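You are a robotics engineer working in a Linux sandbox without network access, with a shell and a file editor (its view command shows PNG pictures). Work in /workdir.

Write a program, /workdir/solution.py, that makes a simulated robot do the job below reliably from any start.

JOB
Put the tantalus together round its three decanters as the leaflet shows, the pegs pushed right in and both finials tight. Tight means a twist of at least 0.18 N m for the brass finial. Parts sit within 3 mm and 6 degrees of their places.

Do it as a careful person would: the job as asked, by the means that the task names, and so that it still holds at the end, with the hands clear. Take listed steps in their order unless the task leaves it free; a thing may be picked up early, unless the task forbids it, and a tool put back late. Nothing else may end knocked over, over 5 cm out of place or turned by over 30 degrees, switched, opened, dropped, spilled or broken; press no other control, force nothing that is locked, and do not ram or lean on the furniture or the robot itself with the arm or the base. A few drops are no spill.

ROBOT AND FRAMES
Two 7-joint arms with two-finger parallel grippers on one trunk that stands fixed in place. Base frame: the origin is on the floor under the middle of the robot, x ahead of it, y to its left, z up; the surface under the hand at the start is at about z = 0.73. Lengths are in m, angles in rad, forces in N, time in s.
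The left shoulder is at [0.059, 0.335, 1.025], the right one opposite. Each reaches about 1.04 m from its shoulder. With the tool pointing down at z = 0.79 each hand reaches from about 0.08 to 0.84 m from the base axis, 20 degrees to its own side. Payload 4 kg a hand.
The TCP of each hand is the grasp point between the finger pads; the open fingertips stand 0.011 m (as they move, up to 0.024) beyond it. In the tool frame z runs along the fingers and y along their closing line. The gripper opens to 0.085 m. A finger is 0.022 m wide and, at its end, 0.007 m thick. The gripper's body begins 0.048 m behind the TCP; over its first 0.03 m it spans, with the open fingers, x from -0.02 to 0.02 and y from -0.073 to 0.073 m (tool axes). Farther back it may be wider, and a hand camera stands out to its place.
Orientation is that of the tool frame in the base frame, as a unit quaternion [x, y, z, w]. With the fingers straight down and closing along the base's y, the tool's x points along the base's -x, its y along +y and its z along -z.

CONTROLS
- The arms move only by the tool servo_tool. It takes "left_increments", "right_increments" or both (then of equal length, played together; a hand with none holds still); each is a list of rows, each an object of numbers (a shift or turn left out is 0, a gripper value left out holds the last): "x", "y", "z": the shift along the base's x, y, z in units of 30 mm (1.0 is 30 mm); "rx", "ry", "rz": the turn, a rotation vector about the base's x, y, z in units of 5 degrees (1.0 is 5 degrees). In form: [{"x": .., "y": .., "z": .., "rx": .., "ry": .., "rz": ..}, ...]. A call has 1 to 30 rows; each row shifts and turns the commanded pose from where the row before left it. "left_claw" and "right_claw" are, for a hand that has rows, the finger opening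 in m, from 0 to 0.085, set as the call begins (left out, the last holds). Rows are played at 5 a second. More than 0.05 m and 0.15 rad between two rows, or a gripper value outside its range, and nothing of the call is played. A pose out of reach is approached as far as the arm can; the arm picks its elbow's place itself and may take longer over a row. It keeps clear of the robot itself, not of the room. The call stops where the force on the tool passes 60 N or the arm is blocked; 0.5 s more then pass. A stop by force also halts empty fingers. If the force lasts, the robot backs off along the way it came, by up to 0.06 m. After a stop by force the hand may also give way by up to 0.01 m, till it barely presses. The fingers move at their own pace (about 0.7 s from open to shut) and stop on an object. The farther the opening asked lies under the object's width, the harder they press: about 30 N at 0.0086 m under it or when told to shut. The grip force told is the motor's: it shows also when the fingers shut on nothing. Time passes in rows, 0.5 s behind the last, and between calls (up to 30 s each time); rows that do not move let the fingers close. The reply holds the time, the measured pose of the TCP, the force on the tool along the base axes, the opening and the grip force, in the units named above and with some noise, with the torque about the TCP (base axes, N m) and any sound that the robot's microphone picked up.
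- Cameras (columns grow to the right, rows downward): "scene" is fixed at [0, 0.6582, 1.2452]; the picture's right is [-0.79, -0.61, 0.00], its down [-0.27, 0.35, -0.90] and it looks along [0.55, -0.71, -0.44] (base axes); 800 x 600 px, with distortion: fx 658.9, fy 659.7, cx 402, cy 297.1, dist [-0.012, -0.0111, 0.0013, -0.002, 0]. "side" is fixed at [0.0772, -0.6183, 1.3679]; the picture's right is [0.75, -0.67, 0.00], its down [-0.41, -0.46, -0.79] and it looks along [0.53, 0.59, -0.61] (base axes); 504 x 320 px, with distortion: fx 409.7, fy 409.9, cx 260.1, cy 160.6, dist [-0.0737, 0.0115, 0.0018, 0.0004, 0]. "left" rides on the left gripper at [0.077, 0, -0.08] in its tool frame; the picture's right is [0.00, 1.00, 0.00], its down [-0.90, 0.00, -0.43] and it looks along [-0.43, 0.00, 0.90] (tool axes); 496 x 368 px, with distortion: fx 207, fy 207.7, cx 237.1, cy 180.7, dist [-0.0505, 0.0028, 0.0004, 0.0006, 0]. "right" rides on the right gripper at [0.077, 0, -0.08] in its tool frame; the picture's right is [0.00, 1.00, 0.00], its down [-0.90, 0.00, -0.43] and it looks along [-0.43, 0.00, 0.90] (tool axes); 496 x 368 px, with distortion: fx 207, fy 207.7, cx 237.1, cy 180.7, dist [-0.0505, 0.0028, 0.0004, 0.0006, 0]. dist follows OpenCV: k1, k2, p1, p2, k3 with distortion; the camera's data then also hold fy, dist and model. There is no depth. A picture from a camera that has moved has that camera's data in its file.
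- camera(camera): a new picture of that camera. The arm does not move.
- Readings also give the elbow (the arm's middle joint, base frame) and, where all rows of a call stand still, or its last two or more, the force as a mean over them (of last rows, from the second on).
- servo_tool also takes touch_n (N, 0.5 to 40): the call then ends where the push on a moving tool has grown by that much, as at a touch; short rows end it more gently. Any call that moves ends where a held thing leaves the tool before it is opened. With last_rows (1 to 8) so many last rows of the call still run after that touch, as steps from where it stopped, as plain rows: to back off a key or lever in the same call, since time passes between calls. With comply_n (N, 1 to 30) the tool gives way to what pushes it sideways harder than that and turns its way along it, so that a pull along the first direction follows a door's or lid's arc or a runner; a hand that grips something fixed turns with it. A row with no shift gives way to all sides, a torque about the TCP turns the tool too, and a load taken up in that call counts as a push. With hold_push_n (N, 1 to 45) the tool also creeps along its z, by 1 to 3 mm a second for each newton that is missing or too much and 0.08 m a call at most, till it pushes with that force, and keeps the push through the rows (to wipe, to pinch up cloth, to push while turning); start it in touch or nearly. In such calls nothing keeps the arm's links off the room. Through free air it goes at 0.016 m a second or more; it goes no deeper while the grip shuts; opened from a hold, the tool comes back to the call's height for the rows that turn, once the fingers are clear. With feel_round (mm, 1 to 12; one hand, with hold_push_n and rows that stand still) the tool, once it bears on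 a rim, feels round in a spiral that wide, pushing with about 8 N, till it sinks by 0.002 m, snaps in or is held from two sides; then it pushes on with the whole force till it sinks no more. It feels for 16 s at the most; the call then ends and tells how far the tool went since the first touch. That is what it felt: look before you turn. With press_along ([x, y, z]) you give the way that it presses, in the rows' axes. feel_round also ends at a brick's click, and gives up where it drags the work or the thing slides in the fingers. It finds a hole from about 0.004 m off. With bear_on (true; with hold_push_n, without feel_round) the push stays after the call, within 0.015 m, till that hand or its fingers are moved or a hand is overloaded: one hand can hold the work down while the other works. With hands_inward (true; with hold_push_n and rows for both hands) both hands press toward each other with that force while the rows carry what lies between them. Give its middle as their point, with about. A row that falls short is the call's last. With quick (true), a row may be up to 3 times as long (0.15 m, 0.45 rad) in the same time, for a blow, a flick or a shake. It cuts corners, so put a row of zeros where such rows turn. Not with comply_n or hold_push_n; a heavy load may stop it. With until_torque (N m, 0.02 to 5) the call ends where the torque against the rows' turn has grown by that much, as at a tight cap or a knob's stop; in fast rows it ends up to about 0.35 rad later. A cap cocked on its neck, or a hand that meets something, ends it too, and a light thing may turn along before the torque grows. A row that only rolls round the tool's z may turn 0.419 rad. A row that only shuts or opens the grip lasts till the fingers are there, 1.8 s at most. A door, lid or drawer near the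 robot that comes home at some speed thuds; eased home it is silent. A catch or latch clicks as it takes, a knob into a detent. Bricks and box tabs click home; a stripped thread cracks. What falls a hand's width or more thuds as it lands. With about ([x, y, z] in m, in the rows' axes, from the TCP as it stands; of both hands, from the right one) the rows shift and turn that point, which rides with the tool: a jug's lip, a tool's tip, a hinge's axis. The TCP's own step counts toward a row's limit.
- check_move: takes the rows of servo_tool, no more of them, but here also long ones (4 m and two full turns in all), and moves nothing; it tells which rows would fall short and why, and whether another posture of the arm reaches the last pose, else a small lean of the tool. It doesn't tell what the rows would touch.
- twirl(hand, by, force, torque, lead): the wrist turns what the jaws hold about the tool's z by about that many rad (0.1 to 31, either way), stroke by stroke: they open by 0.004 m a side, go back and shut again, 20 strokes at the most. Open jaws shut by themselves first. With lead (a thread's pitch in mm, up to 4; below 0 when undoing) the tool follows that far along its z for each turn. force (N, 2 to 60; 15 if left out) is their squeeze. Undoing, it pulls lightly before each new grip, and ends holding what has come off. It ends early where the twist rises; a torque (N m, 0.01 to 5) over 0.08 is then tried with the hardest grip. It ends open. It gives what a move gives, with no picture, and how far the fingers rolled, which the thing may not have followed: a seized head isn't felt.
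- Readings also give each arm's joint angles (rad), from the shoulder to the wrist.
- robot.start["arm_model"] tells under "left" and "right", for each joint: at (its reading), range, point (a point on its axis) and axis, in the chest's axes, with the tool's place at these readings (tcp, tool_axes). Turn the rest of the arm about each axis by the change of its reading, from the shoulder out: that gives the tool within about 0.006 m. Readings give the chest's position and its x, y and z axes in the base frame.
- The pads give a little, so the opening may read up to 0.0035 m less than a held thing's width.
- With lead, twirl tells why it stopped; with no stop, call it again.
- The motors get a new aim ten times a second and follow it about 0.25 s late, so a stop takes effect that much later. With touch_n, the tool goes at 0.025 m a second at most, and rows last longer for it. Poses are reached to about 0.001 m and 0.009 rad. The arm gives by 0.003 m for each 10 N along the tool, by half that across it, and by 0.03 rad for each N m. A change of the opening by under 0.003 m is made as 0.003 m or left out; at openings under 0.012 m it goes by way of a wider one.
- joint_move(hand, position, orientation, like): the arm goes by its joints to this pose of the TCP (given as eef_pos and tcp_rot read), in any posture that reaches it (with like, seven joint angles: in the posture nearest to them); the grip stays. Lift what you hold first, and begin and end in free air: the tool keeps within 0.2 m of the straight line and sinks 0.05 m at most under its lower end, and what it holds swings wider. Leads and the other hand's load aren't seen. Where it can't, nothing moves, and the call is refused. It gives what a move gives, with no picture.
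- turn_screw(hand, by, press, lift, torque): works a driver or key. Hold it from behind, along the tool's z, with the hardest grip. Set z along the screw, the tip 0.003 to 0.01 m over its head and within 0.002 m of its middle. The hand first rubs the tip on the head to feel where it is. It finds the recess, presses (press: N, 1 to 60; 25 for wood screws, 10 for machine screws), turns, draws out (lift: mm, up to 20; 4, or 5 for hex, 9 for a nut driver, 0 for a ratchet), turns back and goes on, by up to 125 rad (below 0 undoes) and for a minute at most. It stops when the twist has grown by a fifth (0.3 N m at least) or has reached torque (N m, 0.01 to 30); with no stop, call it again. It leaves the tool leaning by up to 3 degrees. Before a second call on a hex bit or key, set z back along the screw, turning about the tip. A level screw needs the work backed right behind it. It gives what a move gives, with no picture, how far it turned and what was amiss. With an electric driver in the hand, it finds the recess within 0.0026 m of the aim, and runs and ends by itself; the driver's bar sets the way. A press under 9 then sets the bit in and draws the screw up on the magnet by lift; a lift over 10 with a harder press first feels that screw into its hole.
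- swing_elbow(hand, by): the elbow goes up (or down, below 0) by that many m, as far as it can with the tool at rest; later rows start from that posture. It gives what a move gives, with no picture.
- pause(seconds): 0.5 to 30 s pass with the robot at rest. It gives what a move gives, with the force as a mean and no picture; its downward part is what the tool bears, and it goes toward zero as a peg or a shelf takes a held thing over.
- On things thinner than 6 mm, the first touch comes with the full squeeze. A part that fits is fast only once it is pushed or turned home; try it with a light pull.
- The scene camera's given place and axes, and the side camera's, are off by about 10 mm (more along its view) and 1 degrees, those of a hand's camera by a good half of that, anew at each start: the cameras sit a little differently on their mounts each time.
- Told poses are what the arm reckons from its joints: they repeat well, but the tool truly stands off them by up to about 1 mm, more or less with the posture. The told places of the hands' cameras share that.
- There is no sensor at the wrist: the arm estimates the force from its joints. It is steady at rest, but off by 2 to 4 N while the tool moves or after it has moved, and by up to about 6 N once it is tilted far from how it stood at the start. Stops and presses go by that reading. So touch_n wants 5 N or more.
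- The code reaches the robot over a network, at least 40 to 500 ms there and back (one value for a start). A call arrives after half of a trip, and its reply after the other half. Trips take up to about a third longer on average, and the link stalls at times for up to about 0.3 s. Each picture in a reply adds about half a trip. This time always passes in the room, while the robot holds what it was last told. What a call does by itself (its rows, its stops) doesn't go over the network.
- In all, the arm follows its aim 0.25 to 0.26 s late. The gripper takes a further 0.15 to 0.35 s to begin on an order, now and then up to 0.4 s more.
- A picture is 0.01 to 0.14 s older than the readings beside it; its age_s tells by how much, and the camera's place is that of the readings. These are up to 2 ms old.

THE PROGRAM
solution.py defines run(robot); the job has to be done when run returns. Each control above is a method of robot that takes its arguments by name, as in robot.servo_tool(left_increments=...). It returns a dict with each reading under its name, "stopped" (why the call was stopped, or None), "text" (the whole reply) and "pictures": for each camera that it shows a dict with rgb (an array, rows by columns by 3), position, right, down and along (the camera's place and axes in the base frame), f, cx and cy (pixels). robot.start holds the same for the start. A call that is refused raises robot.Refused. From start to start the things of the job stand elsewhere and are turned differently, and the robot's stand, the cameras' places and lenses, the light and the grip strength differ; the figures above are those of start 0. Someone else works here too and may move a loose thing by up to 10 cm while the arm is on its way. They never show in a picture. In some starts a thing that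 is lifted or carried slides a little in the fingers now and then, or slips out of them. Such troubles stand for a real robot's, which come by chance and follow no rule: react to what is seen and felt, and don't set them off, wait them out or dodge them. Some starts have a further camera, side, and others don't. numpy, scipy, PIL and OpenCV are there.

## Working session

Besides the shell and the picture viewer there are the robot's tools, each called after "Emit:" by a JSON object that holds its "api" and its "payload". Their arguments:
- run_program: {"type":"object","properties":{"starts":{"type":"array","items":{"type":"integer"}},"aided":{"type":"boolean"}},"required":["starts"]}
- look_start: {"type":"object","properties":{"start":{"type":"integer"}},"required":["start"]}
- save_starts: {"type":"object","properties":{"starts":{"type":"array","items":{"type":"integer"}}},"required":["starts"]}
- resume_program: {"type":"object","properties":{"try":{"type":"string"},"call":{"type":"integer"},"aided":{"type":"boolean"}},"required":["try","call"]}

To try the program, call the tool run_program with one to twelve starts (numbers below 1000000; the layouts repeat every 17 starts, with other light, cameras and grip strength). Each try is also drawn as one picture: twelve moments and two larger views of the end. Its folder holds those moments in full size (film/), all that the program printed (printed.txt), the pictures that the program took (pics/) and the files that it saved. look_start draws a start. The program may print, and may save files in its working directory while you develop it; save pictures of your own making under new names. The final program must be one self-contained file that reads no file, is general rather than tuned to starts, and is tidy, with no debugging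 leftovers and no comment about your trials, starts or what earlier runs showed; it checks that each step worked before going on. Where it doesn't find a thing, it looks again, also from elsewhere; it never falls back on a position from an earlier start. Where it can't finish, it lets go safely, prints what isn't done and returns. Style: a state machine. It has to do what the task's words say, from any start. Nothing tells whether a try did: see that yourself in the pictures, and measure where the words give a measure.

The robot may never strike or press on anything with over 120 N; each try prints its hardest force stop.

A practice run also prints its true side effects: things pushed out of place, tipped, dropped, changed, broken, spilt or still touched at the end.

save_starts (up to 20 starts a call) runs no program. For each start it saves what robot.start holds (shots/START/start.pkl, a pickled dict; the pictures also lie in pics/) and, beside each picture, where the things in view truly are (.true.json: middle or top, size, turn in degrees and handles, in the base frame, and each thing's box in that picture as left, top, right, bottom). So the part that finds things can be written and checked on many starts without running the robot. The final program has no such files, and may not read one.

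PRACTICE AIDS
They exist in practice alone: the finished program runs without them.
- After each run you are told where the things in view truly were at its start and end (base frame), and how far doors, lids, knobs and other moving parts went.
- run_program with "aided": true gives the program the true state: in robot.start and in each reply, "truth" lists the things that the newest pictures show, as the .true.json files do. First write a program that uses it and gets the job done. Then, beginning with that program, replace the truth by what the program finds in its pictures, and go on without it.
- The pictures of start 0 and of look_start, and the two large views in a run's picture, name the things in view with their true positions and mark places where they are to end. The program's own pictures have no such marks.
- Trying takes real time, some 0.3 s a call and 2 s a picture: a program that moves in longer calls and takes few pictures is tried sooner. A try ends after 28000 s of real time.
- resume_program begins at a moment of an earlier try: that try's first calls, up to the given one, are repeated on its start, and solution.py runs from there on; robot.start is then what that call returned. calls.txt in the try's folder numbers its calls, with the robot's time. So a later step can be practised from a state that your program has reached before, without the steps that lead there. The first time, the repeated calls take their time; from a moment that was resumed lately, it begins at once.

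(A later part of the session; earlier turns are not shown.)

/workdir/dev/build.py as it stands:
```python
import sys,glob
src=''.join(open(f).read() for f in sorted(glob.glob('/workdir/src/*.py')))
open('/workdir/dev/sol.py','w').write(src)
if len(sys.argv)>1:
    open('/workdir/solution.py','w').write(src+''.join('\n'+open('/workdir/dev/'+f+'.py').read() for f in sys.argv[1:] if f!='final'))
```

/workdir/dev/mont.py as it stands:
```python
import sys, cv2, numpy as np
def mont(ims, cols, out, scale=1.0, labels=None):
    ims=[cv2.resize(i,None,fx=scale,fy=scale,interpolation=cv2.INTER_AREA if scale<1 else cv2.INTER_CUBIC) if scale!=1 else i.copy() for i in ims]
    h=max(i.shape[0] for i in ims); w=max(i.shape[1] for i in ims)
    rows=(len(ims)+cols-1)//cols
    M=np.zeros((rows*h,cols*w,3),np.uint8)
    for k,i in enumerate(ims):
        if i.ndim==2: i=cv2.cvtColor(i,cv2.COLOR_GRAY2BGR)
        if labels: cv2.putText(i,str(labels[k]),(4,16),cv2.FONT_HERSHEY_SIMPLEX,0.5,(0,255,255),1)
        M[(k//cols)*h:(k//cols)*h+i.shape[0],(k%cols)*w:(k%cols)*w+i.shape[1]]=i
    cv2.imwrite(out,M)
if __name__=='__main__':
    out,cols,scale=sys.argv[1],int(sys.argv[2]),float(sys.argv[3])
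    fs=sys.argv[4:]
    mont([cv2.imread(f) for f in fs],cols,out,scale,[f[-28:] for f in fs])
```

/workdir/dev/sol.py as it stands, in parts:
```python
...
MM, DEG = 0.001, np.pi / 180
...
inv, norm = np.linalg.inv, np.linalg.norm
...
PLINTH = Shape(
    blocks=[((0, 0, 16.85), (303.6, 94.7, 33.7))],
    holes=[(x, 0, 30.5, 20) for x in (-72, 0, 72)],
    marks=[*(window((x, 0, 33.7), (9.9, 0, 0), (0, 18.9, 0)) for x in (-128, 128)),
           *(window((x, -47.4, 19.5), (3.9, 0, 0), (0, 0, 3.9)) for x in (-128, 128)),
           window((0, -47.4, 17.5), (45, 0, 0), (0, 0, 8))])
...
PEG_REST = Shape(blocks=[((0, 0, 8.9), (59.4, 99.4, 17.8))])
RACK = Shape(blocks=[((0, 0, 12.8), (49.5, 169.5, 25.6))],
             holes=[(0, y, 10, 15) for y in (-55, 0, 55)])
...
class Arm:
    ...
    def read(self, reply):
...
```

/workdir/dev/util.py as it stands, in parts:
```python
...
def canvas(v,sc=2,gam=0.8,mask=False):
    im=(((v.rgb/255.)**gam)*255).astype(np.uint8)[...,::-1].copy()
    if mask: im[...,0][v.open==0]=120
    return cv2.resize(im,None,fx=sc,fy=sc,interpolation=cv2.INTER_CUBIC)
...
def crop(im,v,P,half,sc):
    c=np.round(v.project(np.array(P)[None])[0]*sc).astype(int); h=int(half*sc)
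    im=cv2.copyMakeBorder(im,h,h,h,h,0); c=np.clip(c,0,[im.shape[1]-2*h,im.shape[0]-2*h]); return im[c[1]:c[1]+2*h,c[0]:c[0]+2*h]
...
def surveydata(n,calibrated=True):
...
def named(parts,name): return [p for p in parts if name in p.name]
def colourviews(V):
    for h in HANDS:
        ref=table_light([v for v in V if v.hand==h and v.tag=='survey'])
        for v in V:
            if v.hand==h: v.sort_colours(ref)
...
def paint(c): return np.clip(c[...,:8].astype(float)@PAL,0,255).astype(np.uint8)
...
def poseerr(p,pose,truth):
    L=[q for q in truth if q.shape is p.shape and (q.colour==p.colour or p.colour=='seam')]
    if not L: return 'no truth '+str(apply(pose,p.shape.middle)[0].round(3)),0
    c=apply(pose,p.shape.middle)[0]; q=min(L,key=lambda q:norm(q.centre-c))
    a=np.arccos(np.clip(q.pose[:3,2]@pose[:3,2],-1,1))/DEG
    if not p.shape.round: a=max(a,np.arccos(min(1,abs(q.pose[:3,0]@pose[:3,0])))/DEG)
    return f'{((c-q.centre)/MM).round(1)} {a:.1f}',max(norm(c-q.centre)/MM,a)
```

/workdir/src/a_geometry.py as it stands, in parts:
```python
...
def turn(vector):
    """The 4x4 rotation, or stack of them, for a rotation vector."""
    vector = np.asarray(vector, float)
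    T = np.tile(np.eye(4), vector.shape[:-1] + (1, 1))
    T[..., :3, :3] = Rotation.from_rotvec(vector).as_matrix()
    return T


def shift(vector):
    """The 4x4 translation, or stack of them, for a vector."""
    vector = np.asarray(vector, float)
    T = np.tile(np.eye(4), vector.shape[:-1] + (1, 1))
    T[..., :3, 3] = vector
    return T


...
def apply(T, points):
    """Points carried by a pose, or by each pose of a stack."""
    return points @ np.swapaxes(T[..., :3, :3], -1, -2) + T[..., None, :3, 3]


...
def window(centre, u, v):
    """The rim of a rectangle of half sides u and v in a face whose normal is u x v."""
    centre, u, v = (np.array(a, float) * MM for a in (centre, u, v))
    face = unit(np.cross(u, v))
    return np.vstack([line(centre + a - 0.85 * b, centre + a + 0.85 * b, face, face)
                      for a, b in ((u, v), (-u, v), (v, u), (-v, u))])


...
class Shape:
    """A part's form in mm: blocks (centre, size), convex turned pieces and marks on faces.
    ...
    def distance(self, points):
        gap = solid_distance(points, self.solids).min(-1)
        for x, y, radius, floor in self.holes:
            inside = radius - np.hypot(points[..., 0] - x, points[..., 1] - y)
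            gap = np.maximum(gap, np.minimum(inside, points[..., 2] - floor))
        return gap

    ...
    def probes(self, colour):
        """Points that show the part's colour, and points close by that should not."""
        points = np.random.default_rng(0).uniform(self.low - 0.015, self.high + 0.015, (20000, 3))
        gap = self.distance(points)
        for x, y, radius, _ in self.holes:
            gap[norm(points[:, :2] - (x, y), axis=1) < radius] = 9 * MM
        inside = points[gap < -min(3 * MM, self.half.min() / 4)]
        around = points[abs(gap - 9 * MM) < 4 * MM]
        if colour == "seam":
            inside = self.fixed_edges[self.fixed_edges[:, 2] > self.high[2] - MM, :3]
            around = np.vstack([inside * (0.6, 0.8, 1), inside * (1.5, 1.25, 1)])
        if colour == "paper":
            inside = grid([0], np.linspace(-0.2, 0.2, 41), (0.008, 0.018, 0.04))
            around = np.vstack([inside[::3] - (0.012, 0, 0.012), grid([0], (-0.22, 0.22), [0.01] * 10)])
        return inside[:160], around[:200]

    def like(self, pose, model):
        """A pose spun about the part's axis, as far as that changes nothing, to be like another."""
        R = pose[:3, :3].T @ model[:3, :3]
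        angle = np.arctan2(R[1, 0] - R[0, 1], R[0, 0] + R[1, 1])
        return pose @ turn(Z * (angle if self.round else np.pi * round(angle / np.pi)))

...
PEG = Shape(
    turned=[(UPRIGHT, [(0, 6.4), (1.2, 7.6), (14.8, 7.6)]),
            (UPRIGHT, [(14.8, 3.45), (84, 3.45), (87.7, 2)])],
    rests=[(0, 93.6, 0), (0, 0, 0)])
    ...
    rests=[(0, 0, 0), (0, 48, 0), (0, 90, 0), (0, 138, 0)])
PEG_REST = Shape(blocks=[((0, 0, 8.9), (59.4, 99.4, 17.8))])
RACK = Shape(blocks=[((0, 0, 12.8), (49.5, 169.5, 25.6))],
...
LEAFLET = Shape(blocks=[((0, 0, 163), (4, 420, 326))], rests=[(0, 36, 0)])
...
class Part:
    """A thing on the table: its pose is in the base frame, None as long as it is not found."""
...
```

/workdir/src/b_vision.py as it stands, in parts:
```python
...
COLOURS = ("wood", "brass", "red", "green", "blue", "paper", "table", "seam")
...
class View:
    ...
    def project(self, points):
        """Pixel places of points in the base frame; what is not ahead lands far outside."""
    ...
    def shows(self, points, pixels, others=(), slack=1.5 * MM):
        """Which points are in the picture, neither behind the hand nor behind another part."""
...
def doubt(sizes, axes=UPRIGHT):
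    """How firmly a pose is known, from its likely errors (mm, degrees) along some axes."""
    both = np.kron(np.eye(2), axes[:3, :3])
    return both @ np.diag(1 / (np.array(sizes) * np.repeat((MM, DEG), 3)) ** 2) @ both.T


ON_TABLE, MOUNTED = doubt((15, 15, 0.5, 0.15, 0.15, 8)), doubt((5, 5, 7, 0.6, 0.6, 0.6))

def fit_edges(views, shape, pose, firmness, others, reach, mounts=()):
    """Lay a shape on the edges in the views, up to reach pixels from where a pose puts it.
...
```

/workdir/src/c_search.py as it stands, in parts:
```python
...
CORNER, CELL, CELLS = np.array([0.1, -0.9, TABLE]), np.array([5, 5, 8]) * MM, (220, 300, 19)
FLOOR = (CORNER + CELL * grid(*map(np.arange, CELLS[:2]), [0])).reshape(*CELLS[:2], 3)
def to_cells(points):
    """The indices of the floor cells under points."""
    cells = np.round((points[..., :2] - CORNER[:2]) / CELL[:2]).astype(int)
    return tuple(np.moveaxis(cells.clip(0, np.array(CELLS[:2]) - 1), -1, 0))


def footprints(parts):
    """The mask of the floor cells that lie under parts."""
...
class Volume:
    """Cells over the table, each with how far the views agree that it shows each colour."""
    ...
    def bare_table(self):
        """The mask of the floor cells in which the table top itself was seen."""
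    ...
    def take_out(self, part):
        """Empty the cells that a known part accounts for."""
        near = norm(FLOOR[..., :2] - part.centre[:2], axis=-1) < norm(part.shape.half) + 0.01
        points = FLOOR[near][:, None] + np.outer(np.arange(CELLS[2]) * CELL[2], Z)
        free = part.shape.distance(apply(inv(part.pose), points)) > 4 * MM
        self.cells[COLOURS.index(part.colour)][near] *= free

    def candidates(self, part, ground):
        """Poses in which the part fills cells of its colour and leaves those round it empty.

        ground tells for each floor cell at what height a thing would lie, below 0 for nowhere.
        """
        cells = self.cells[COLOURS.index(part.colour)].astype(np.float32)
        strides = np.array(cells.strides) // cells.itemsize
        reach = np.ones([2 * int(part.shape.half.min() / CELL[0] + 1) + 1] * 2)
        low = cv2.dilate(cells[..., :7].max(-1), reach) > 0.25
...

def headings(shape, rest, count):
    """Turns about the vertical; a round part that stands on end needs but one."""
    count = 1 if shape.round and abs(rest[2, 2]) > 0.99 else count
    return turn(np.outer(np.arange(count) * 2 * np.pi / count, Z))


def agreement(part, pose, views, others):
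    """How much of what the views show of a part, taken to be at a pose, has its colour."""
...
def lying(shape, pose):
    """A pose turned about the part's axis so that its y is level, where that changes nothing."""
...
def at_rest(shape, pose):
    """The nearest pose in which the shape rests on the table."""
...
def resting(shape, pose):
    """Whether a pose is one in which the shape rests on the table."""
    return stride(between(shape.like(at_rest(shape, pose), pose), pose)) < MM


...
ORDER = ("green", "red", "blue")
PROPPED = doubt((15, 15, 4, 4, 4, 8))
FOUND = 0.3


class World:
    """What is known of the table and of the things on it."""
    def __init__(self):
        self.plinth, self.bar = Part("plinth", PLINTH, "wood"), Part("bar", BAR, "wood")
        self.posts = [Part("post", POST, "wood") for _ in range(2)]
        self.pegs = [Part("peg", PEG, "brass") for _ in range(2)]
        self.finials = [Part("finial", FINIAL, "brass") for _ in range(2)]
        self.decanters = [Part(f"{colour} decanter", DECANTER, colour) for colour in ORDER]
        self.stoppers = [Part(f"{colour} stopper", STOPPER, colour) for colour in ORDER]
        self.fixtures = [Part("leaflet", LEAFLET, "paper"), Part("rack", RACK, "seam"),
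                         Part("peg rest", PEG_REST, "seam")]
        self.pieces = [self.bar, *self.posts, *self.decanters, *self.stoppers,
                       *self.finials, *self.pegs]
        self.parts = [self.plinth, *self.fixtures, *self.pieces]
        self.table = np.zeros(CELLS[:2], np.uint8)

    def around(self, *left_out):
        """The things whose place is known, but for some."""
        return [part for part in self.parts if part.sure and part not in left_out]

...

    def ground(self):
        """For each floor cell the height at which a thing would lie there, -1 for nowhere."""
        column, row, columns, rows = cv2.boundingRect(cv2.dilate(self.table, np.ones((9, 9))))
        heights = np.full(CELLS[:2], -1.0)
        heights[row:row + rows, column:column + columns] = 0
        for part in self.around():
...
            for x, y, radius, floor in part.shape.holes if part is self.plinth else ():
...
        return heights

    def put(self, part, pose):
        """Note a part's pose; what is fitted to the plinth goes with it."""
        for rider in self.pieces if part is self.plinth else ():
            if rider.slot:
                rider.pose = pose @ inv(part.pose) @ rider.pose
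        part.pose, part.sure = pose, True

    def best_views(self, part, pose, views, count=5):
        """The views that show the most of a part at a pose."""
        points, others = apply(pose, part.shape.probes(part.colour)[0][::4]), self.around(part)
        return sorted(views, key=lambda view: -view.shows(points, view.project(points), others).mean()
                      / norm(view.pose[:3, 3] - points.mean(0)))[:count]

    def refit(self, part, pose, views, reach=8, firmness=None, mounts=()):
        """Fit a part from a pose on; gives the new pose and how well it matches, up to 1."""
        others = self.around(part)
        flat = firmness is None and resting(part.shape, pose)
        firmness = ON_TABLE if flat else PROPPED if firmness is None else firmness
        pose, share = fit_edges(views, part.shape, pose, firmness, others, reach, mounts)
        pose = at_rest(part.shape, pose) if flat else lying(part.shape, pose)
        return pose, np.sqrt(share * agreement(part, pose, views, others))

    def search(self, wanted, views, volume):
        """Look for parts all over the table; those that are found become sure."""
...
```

```bash
cd /workdir && python3 - <<'EOF'
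p='/workdir/src/c_search.py'; s=open(p).read()
a=s.index("        for part in self.around():\n            over =")
b=s.index("        return heights\n")
s=s[:a]+'''        for part in self.around():
            near = footprints([part]) > 0
            local = apply(inv(part.pose), FLOOR[near] + 5 * MM * Z)
            top = np.full(len(local), part.shape.high[2] if part.shape in (PLINTH, RACK, PEG_REST) else -1)
            for x, y, radius, floor in part.shape.holes if part is self.plinth else ():
                top[norm(local[:, :2] - (x, y), axis=1) < radius] = floor
            heights[near] = np.where(part.shape.distance(local) < 0, top, heights[near])
'''+s[b:]
open(p,'w').write(s)
EOF
cd dev; cat > t13.py <<'EOF'
from util import *
n=int(sys.argv[1]); names=sys.argv[2].split(','); allv=len(sys.argv)>3
V,M,truth=surveydata(n,True); colourviews(V)
W=[v for v in V if allv or v.tag=='survey']; w=World(); vol=Volume(W); w.table=vol.bare_table()
for p in w.parts:
    if p.name in names:
        for q in w.around(): vol.take_out(q)
        print(p.name)
        for score,pose in vol.candidates(p,w.ground()):
            near=w.best_views(p,pose,W); a,q1=w.refit(p,pose,near); b,q=w.refit(p,a,near,4)
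            print('   ',round(score,2),poseerr(p,pose,truth)[0],'->',poseerr(p,b,truth)[0],round(q1,2),round(q,2))
    t=time.time(); w.search([p],W,vol)
    if p.name in names: print('  t',round(time.time()-t,2))
EOF
python3 t13.py 0 post; python3 t13.py 14 post;  python3 t13.py 1 peg; python3 t13.py 11 "peg rest"; python3 t13.py 15 "peg rest"
```

```text
post
    0.57 [ 3.   0.  -0.5] 0.4 -> [-0.5  0.8 -0.5] 0.4 0.83 0.83
    0.51 [ 8.  -5.  -0.5] 179.6 -> [ 0.8  0.6 -0.5] 179.7 0.75 0.75
    0.49 [ 84.  262.   33.2] 81.0 -> [ 89.5 268.   24.1] 79.9 0.49 0.48
    0.47 [33.  -5.  -0.5] 0.4 -> [31.3 -1.2 -0.5] 0.1 0.68 0.67
    0.46 [ 84.  232.   33.2] 81.0 -> [ 88.3 228.4  31.9] 80.5 0.48 0.39
  t 1.97
post
    0.49 [ 84.  262.   33.2] 81.0 -> [ 89.5 268.   24.1] 79.9 0.49 0.48
    0.46 [ 84.  232.   33.2] 81.0 -> [ 88.3 228.4  31.9] 80.5 0.48 0.39
    0.46 [ 79.  172.   33.2] 88.2 -> [ 74.2 173.2  27.9] 87.7 0.41 0.37
    0.45 [ 84.  277.   33.2] 99.0 -> [ 84.5 281.9  28.2] 100.1 0.53 0.53
    0.44 [ 79.  192.   33.2] 99.0 -> [ 79.6 189.3  35.6] 98.1 0.46 0.43
  t 2.1
post
    0.6 [ 3.  -0.  -0.5] 0.8 -> [-1.4  0.4 -0.5] 0.0 0.88 0.88
    0.53 [ 3.  -0.  -0.5] 179.2 -> [-0.1  0.4 -0.5] 179.9 0.75 0.75
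    0.49 [-27.   -5.   -0.5] 179.2 -> [-22.9  -3.5  -0.5] 179.7 0.67 0.67
    0.47 [ 71.  148.   33.2] 95.0 -> [ 71.1 149.1  20.1] 95.1 0.58 0.56
    0.46 [ 71.  238.   33.2] 95.0 -> [ 66.  238.3  39.2] 94.8 0.54 0.5
  t 1.27
post
    0.47 [ 71.  148.   33.2] 95.0 -> [ 71.1 149.1  20.1] 95.1 0.58 0.56
    0.46 [ 71.  238.   33.2] 95.0 -> [ 66.  238.3  39.2] 94.8 0.54 0.5
    0.46 [ 71.  118.   33.2] 95.0 -> [ 68.7 122.5  22.8] 95.0 0.6 0.6
    0.46 [ 71.  178.   33.2] 95.0 -> [ 75.4 176.3  33.1] 96.6 0.45 0.51
    0.45 [ 71.  268.   33.2] 85.0 -> [ 68.4 266.3  36.3] 84.1 0.61 0.57
  t 1.12
peg
    0.35 [305.  13. -10.] 90.0 -> [293.3  10.8 -10. ] 85.6 0.0 0.0
    0.34 [-35. -23. -10.] 90.0 -> [-29.6 -19.3 -10. ] 80.1 0.41 0.37
    0.31 [275. 342. -10.] 125.9 -> [270.8 336.1 -10. ] 128.1 0.26 0.25
    0.31 [310.   7. -10.] 90.0 -> [299.1   8.7 -10. ] 92.8 0.26 0.32
    0.3 [-35.   -2.   27.8] 90.0 -> [-37.3  -0.1  27.8] 90.0 0.38 0.37
  t 0.8
peg
    0.35 [305.  13. -10.] 90.0 -> [293.3  10.8 -10. ] 85.6 0.0 0.0
    0.31 [275. 342. -10.] 125.9 -> [270.8 336.1 -10. ] 128.1 0.26 0.25
    0.31 [310.   7. -10.] 90.0 -> [299.1   8.7 -10. ] 92.8 0.26 0.32
    0.3 [310. -13. -10.] 90.0 -> [292.1  -7.5 -10. ] 84.8 0.0 0.0
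    0.28 [310.  62. -10.] 90.0 -> [309.   55.3 -10. ] 96.8 0.12 0.09
  t 1.28
peg rest
    0.24 [-23.  235.   25.6] 6.7 -> [-25.1 231.3  25.1] 5.3 0.33 0.34
    0.23 [-23.  205.   25.6] 6.7 -> [-21.2 212.5  16.9] 6.4 0.45 0.43
    0.22 [ 2. 15.  0.] 0.0 -> [-0.4 20.5  0. ] 0.1 0.48 0.5
    0.21 [  2. -30.   0.] 6.7 -> [ -0.3 -26.2   0. ] 0.1 0.48 0.48
    0.19 [ 337. -415.    0.] 73.3 -> [ 343.1 -420.6    0. ] 83.0 0.21 0.21
  t 0.6
peg rest
    0.27 [-13.  235.   25.6] 0.0 -> [-11.6 235.3  24.3] 5.4 0.37 0.38
    0.25 [-13.  190.   25.6] 0.0 -> [-19.  179.7   9.7] 1.8 0.49 0.52
    0.2 [-58. -45.   0.] 0.0 -> [-59.8 -32.3   0. ] 0.1 0.42 0.4
    0.19 [ 517. -450.    0.] 80.0 -> [ 524.6 -461.7    0. ] 86.5 0.15 0.15
  t 0.5
```

```bash
cd /workdir/dev; cat > t14.py <<'EOF'
from util import *
ims=[]
for n in (1,11):
    V,M,truth=surveydata(n,True); colourviews(V)
    c=named(truth,'peg rest')[0].centre
    VV=[v for v in V if v.shows(c[None],v.project(c[None]))[0]]
    print([(v.hand[0],v.tag,round(norm(v.pose[:3,3]-c),2)) for v in VV])
    for v in VV[1::2][:8]:
        ims.append(crop(canvas(v,2),v,c,55,2))
    for v in VV[1::2][:8]:
        ims.append(crop(cv2.resize(paint(v.colours/255),None,fx=2,fy=2),v,c,55,2))
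    while len(ims)%8: ims.append(ims[0]*0)
mont(ims,8,'../view/a.png')
EOF
python3 t14.py
```

```text
[('l', 'survey', np.float64(0.45)), ('l', 'survey', np.float64(0.44)), ('l', 'survey', np.float64(0.36)), ('l', 'survey', np.float64(0.43)), ('l', 'survey', np.float64(0.48)), ('l', 'cal', np.float64(0.27)), ('l', 'cal', np.float64(0.28)), ('l', 'cal', np.float64(0.25)), ('l', 'cal', np.float64(0.16)), ('r', 'survey', np.float64(0.4)), ('r', 'survey', np.float64(0.38)), ('r', 'survey', np.float64(0.36)), ('r', 'survey', np.float64(0.38)), ('r', 'survey', np.float64(0.4)), ('r', 'cal', np.float64(0.26)), ('r', 'cal', np.float64(0.27)), ('r', 'cal', np.float64(0.24)), ('r', 'cal', np.float64(0.15))]
[('l', 'survey', np.float64(0.43)), ('l', 'survey', np.float64(0.37)), ('l', 'survey', np.float64(0.44)), ('l', 'survey', np.float64(0.47)), ('l', 'cal', np.float64(0.28)), ('l', 'cal', np.float64(0.3)), ('l', 'cal', np.float64(0.27)), ('r', 'survey', np.float64(0.38)), ('r', 'survey', np.float64(0.39)), ('r', 'survey', np.float64(0.37)), ('r', 'survey', np.float64(0.39)), ('r', 'survey', np.float64(0.41)), ('r', 'cal', np.float64(0.29)), ('r', 'cal', np.float64(0.3)), ('r', 'cal', np.float64(0.26))]
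```

View /workdir/view/a.png

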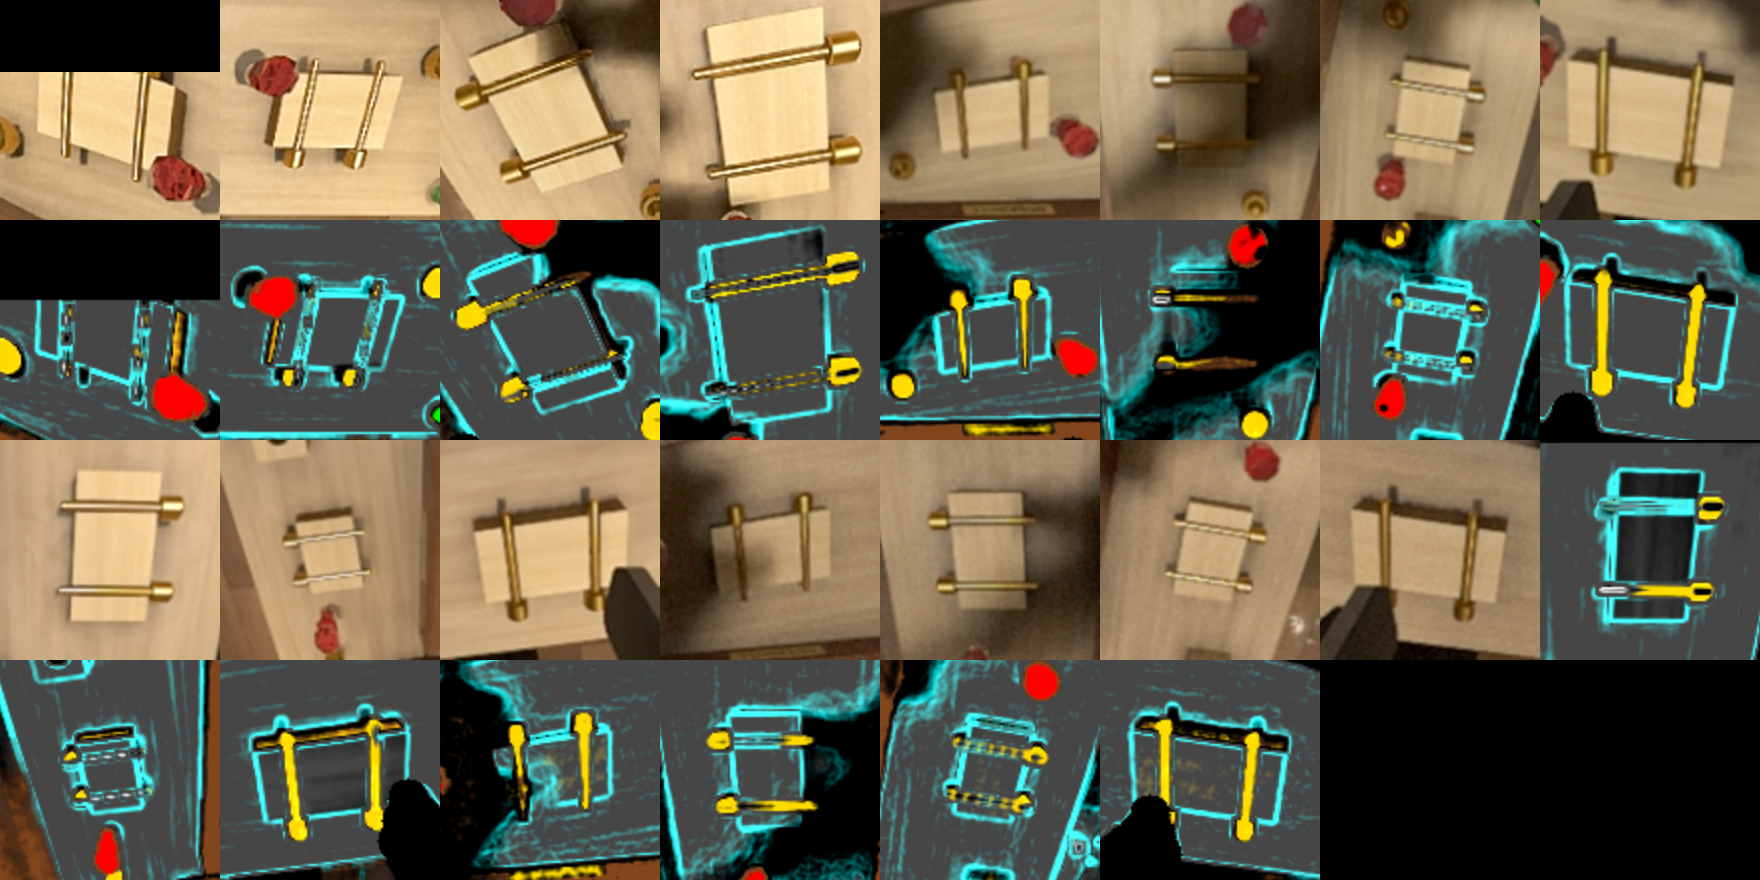

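```bash
cd /workdir && python3 - <<'EOF'
p='/workdir/src/c_search.py'; s=open(p).read()
a=s.index("    def candidates(self, part, ground):"); b=s.index("def headings(")
s=s[:a]+'''    def candidates(self, part, rest, places, count):
        """Poses, at some of the places, in which the part fills cells of its colour and no others."""
        cells = self.cells[COLOURS.index(part.colour)].astype(np.float32)
        strides = np.array(cells.strides) // cells.itemsize
        reach = np.ones([2 * int(part.shape.half.min() / CELL[0] + 1) + 1] * 2)
        low = cv2.dilate(cells[..., :7].max(-1), reach) > 0.2
        places = places[(cells[..., 12] > 0.15 if part.shape is LEAFLET else low)[to_cells(places)]]
        starts = np.round((places - CORNER) / CELL).astype(int) @ strides

        def scores(which, probes):
            filled, spilt = (cells.take(starts[which, None] + p, mode="clip") for p in probes)
            return filled.mean(1) - spilt.mean(1)

        points = [apply(rest, p) for p in part.shape.probes(part.colour)]
        points = [p[(p[:, 2] > -3 * MM) & (p[:, 2] < 0.14)] for p in points]
        ways = int(np.clip(norm(points[0][:, :2], axis=1).max() / (2 * MM), 16, 90))
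        found, chosen = [], []
        for heading in headings(part.shape, rest, ways):
            probes = [np.round(apply(heading, p) / CELL).astype(int) @ strides for p in points]
            best = np.argsort(-scores(slice(None), [p[::7] for p in probes]))[:150]
            found += [(score, places[k], heading @ rest) for score, k in zip(scores(best, probes), best)]
        for score, place, way in sorted(found, key=lambda entry: -entry[0])[:1500]:
            if score > 0.08 and len(chosen) < count and not any(
                    norm(p - place) < 0.02 and w[:, 2] @ way[:, 2] > 0 for p, w in chosen):
                chosen.append((place, way))
        return [shift(place) @ way for place, way in chosen]


'''+s[b:]
a=s.index("    def ground(self):"); b=s.index("    def put(")
s=s[:a]+'''    def ground(self):
        """The places where a thing could lie: those on the table, and those on other things."""
        column, row, columns, rows = cv2.boundingRect(cv2.dilate(self.table, np.ones((9, 9))))
        heights = np.full(CELLS[:2], -1.0)
        heights[row:row + rows, column:column + columns] = 0
        for part in self.around():
            near = footprints([part]) > 0
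            local = apply(inv(part.pose), FLOOR[near] + 5 * MM * Z)
            top = np.full(len(local), part.shape.high[2] if part.shape in FLAT_TOPPED else -1)
            for x, y, radius, floor in part.shape.holes if part is self.plinth else ():
                top[norm(local[:, :2] - (x, y), axis=1) < radius] = floor
            heights[near] = np.where(part.shape.distance(local) < 0, top, heights[near])
        places = FLOOR + heights[..., None] * Z
        return places[heights == 0], places[heights > 0]

'''+s[b:]
a=s.index("    def refit(self")
s=s[:a]+'''    def refit(self, part, pose, views, reach=8, firmness=LEVEL, mounts=()):
        """Fit a part from a pose on; gives the new pose and how well it matches, up to 1."""
        others = self.around(part)
        flat = firmness is LEVEL and resting(part.shape, pose)
        pose, share = fit_edges(views, part.shape, pose, firmness, others, reach, mounts)
        pose = at_rest(part.shape, pose) if flat else lying(part.shape, pose)
        return pose, share * np.sqrt(min(1, 1.5 * agreement(part, pose, views, others)))

    def guesses(self, part, volume):
        """Poses that a part may be in, with their odds, the likeliest kinds first."""
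        if part.shape is PEG and self.peg_rest.sure:
            yield from ((1.2, self.peg_rest.pose @ groove) for groove in GROOVES)
        on_table, raised = self.ground()
        usual, *unusual = part.shape.rests
        kinds = [(1, usual, on_table, 5), *((0.75, rest, on_table, 3) for rest in unusual)]
        if part in self.pieces:
            kinds += [(0.65, rest, raised, 2) for rest in part.shape.rests]
        for odds, rest, places, count in kinds:
            yield from ((odds, pose) for pose in volume.candidates(part, rest, places, count))

    def search(self, wanted, views, volume):
        """Look for parts all over the table; those that are found become sure."""
        for part in self.around():
            volume.take_out(part)
        for part in wanted:
            best_merit = 0
            for odds, pose in self.guesses(part, volume):
                if best_merit > 0.8 * odds and odds < 1:
                    break
                near = self.best_views(part, pose, views)
                pose, quality = self.refit(part, self.refit(part, pose, near)[0], near, 4)
                if quality > FOUND and odds * quality > best_merit and self.has_room(part, pose):
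                    best_merit, best = odds * quality, pose
            if best_merit:
                self.put(part, part.shape.like(best, turn(Z * -np.pi / 2)) if part is self.plinth else best)
                volume.take_out(part)

    def has_room(self, part, pose):
        """Whether a part could be at a pose without lying within another."""
        points = apply(pose, part.shape.probes(part.colour)[0])
        return all((other.shape.distance(apply(inv(other.pose), points)) < -MM).mean() < 0.15
                   for other in self.around(part, self.peg_rest))
'''
s=s.replace('''PROPPED = doubt((15, 15, 4, 4, 4, 8))
FOUND = 0.3
''','''FLAT_TOPPED = (PLINTH, RACK, PEG_REST)
GROOVES = [turn(Z * way) @ shift(np.array([-47, y, 16.3]) * MM) @ turn(Y * np.pi / 2)
           for way in (0, np.pi) for y in (-28, 28)]
FOUND = 0.35
''')
s=s.replace('''        self.fixtures = [Part("leaflet", LEAFLET, "paper"), Part("rack", RACK, "seam"),
                         Part("peg rest", PEG_REST, "seam")]
''','''        self.peg_rest = Part("peg rest", PEG_REST, "seam")
        self.fixtures = [Part("leaflet", LEAFLET, "paper"), Part("rack", RACK, "seam"), self.peg_rest]
''')
s=s.replace('''        self.pieces = [self.bar, *self.posts, *self.decanters, *self.stoppers,
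                       *self.finials, *self.pegs]''','''        self.pieces = [self.bar, *self.posts, *self.decanters, *self.stoppers,
                       *self.pegs, *self.finials]''')
open(p,'w').write(s)
p='/workdir/src/b_vision.py'; s=open(p).read()
s=s.replace("ON_TABLE, MOUNTED = doubt((15, 15, 0.5, 0.15, 0.15, 8)), doubt((5, 5, 7, 0.6, 0.6, 0.6))","LEVEL, PROPPED = doubt((15, 15, 0.3, 0.15, 0.15, 8)), doubt((6, 6, 4, 8, 8, 8))\nMOUNTED = doubt((5, 5, 7, 0.6, 0.6, 0.6))")
open(p,'w').write(s)
p='/workdir/src/a_geometry.py'; s=open(p).read()
s=s.replace("PEG_REST = Shape(blocks=[((0, 0, 8.9), (59.4, 99.4, 17.8))])","PEG_REST = Shape(blocks=[((0, 0, 8.9), (59.4, 99.4, 17.8))],\n                 marks=[window((0, y, 17.8), (29.7, 0, 0), (0, 3.5, 0)) for y in (-28, 28)])")
s=s.replace("around = np.vstack([inside * (0.6, 0.8, 1), inside * (1.5, 1.25, 1)])","around = np.vstack([inside * (0.6, 0.3, 1), inside * (1.5, 1.25, 1)])")
open(p,'w').write(s)
EOF
cd dev; cat > t10.py <<'EOF'
from util import *
verbose=len(sys.argv)>1
TB={}; Q={}
for n in map(int,sys.argv[1:]) if verbose else range(17):
    V,M,truth=surveydata(n,False); colourviews(V); t=time.time(); out=[]
    w=World(); W=[v for v in V if v.tag=='survey']; vol=Volume(W); w.table=vol.bare_table()
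    pose=vol.candidates(w.plinth,PLINTH.rests[0],w.ground()[0],1)[0]
    pose=PLINTH.like(pose,turn(-Z*np.pi/2))
    pose,q=w.refit(w.plinth,pose,W,12,mounts=list(M.values())); w.put(w.plinth,pose)
    print(n,'plinth',round(q,2),poseerr(w.plinth,pose,truth)[0],end=' ')
    w.search([w.fixtures[0],w.bar,*w.posts,*w.decanters],W,vol)
    pose,q=w.refit(w.plinth,pose,V,6,mounts=list(M.values())); w.put(w.plinth,pose)
    vol=Volume(V); w.search([p for p in w.parts if not p.sure],V,vol); print('t',round(time.time()-t,1))
    TB[n]=Volume(V).bare_table()|cv2.dilate(footprints([p for p in w.around() if p.shape is not LEAFLET]),np.ones((11,11)))
    for p in w.parts:
        if not p.sure: print('    MISSING',p.name); continue
        pose,q=w.refit(p,p.pose,w.best_views(p,p.pose,V),5); w.put(p,pose); e=poseerr(p,pose,truth); Q.setdefault(p.name.split()[-1],[]).append(round(float(q),2))
        if verbose or e[1]>(2.5 if p.shape is not LEAFLET else 8): print('   ',p.name,e[0],round(q,2))
for k in Q: print(k,sorted(Q[k])[:4],np.median(Q[k]))
if not verbose: pickle.dump(TB,open('tables.pkl','wb'))
EOF
python3 t10.py
```

```text
0 plinth 0.95 [-0.4  0.6 -0.1] 0.1 t 17.6
1 plinth 0.9 [-0.5  0.5 -0.1] 0.1 t 17.3
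2 plinth 0.91 [-0.5  0.1 -0.1] 0.2 t 20.4
    leaflet [ 5.2 -7.7  0. ] 0.3 0.73
3 plinth 0.91 [ 0.6 -0.2 -0.1] 0.1 t 18.3
4 plinth 0.89 [-0.7  0.6 -0.1] 0.1 t 18.4
5 plinth 0.88 [-0.7  0.3 -0.1] 0.4 t 18.4
6 plinth 0.88 [ 0.1 -0.1 -0.1] 0.3 t 17.4
7 plinth 0.87 [ 0.4 -0.7 -0.1] 0.5 t 17.7
    finial [4.  1.1 0. ] 0.0 0.61
8 plinth 0.89 [ 0.8 -0.6 -0.1] 0.5 t 18.0
    green stopper [ 0.2  0.  -0.5] 41.1 0.83
9 plinth 0.94 [-0.  -0.  -0.1] 0.1 t 18.9
    leaflet [3.3 7.4 0. ] 0.3 0.67
    post [ 4.5 -1.3 -0.5] 0.4 0.69
10 plinth 0.93 [ 0.   1.1 -0.1] 0.4 t 19.0
11 plinth 0.89 [-0.5 -0.2 -0.1] 0.4 t 18.7
12 plinth 0.76 [ 0.1 -0.8 -0.1] 0.1 t 17.3
    leaflet [ 5.5 -8.   0. ] 0.3 0.57
13 plinth 0.93 [ 0.1 -0.3 -0.1] 0.2 t 18.3
14 plinth 0.95 [ 0.4  0.5 -0.1] 0.3 t 18.4
15 plinth 0.93 [-0.1 -0.6 -0.1] 0.4 t 20.0
16 plinth 0.92 [-0.7 -0.  -0.1] 0.0 t 19.0
plinth [0.81, 0.85, 0.86, 0.87] 0.9
leaflet [0.57, 0.59, 0.59, 0.61] 0.7
rack [0.51, 0.58, 0.59, 0.63] 0.65
rest [0.4, 0.44, 0.44, 0.44] 0.5
bar [0.59, 0.65, 0.68, 0.74] 0.84
post [0.69, 0.71, 0.76, 0.79] 0.89
decanter [0.66, 0.68, 0.7, 0.71] 0.78
stopper [0.63, 0.65, 0.66, 0.67] 0.81
peg [0.66, 0.7, 0.74, 0.74] 0.855
finial [0.61, 0.62, 0.67, 0.67] 0.78
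```

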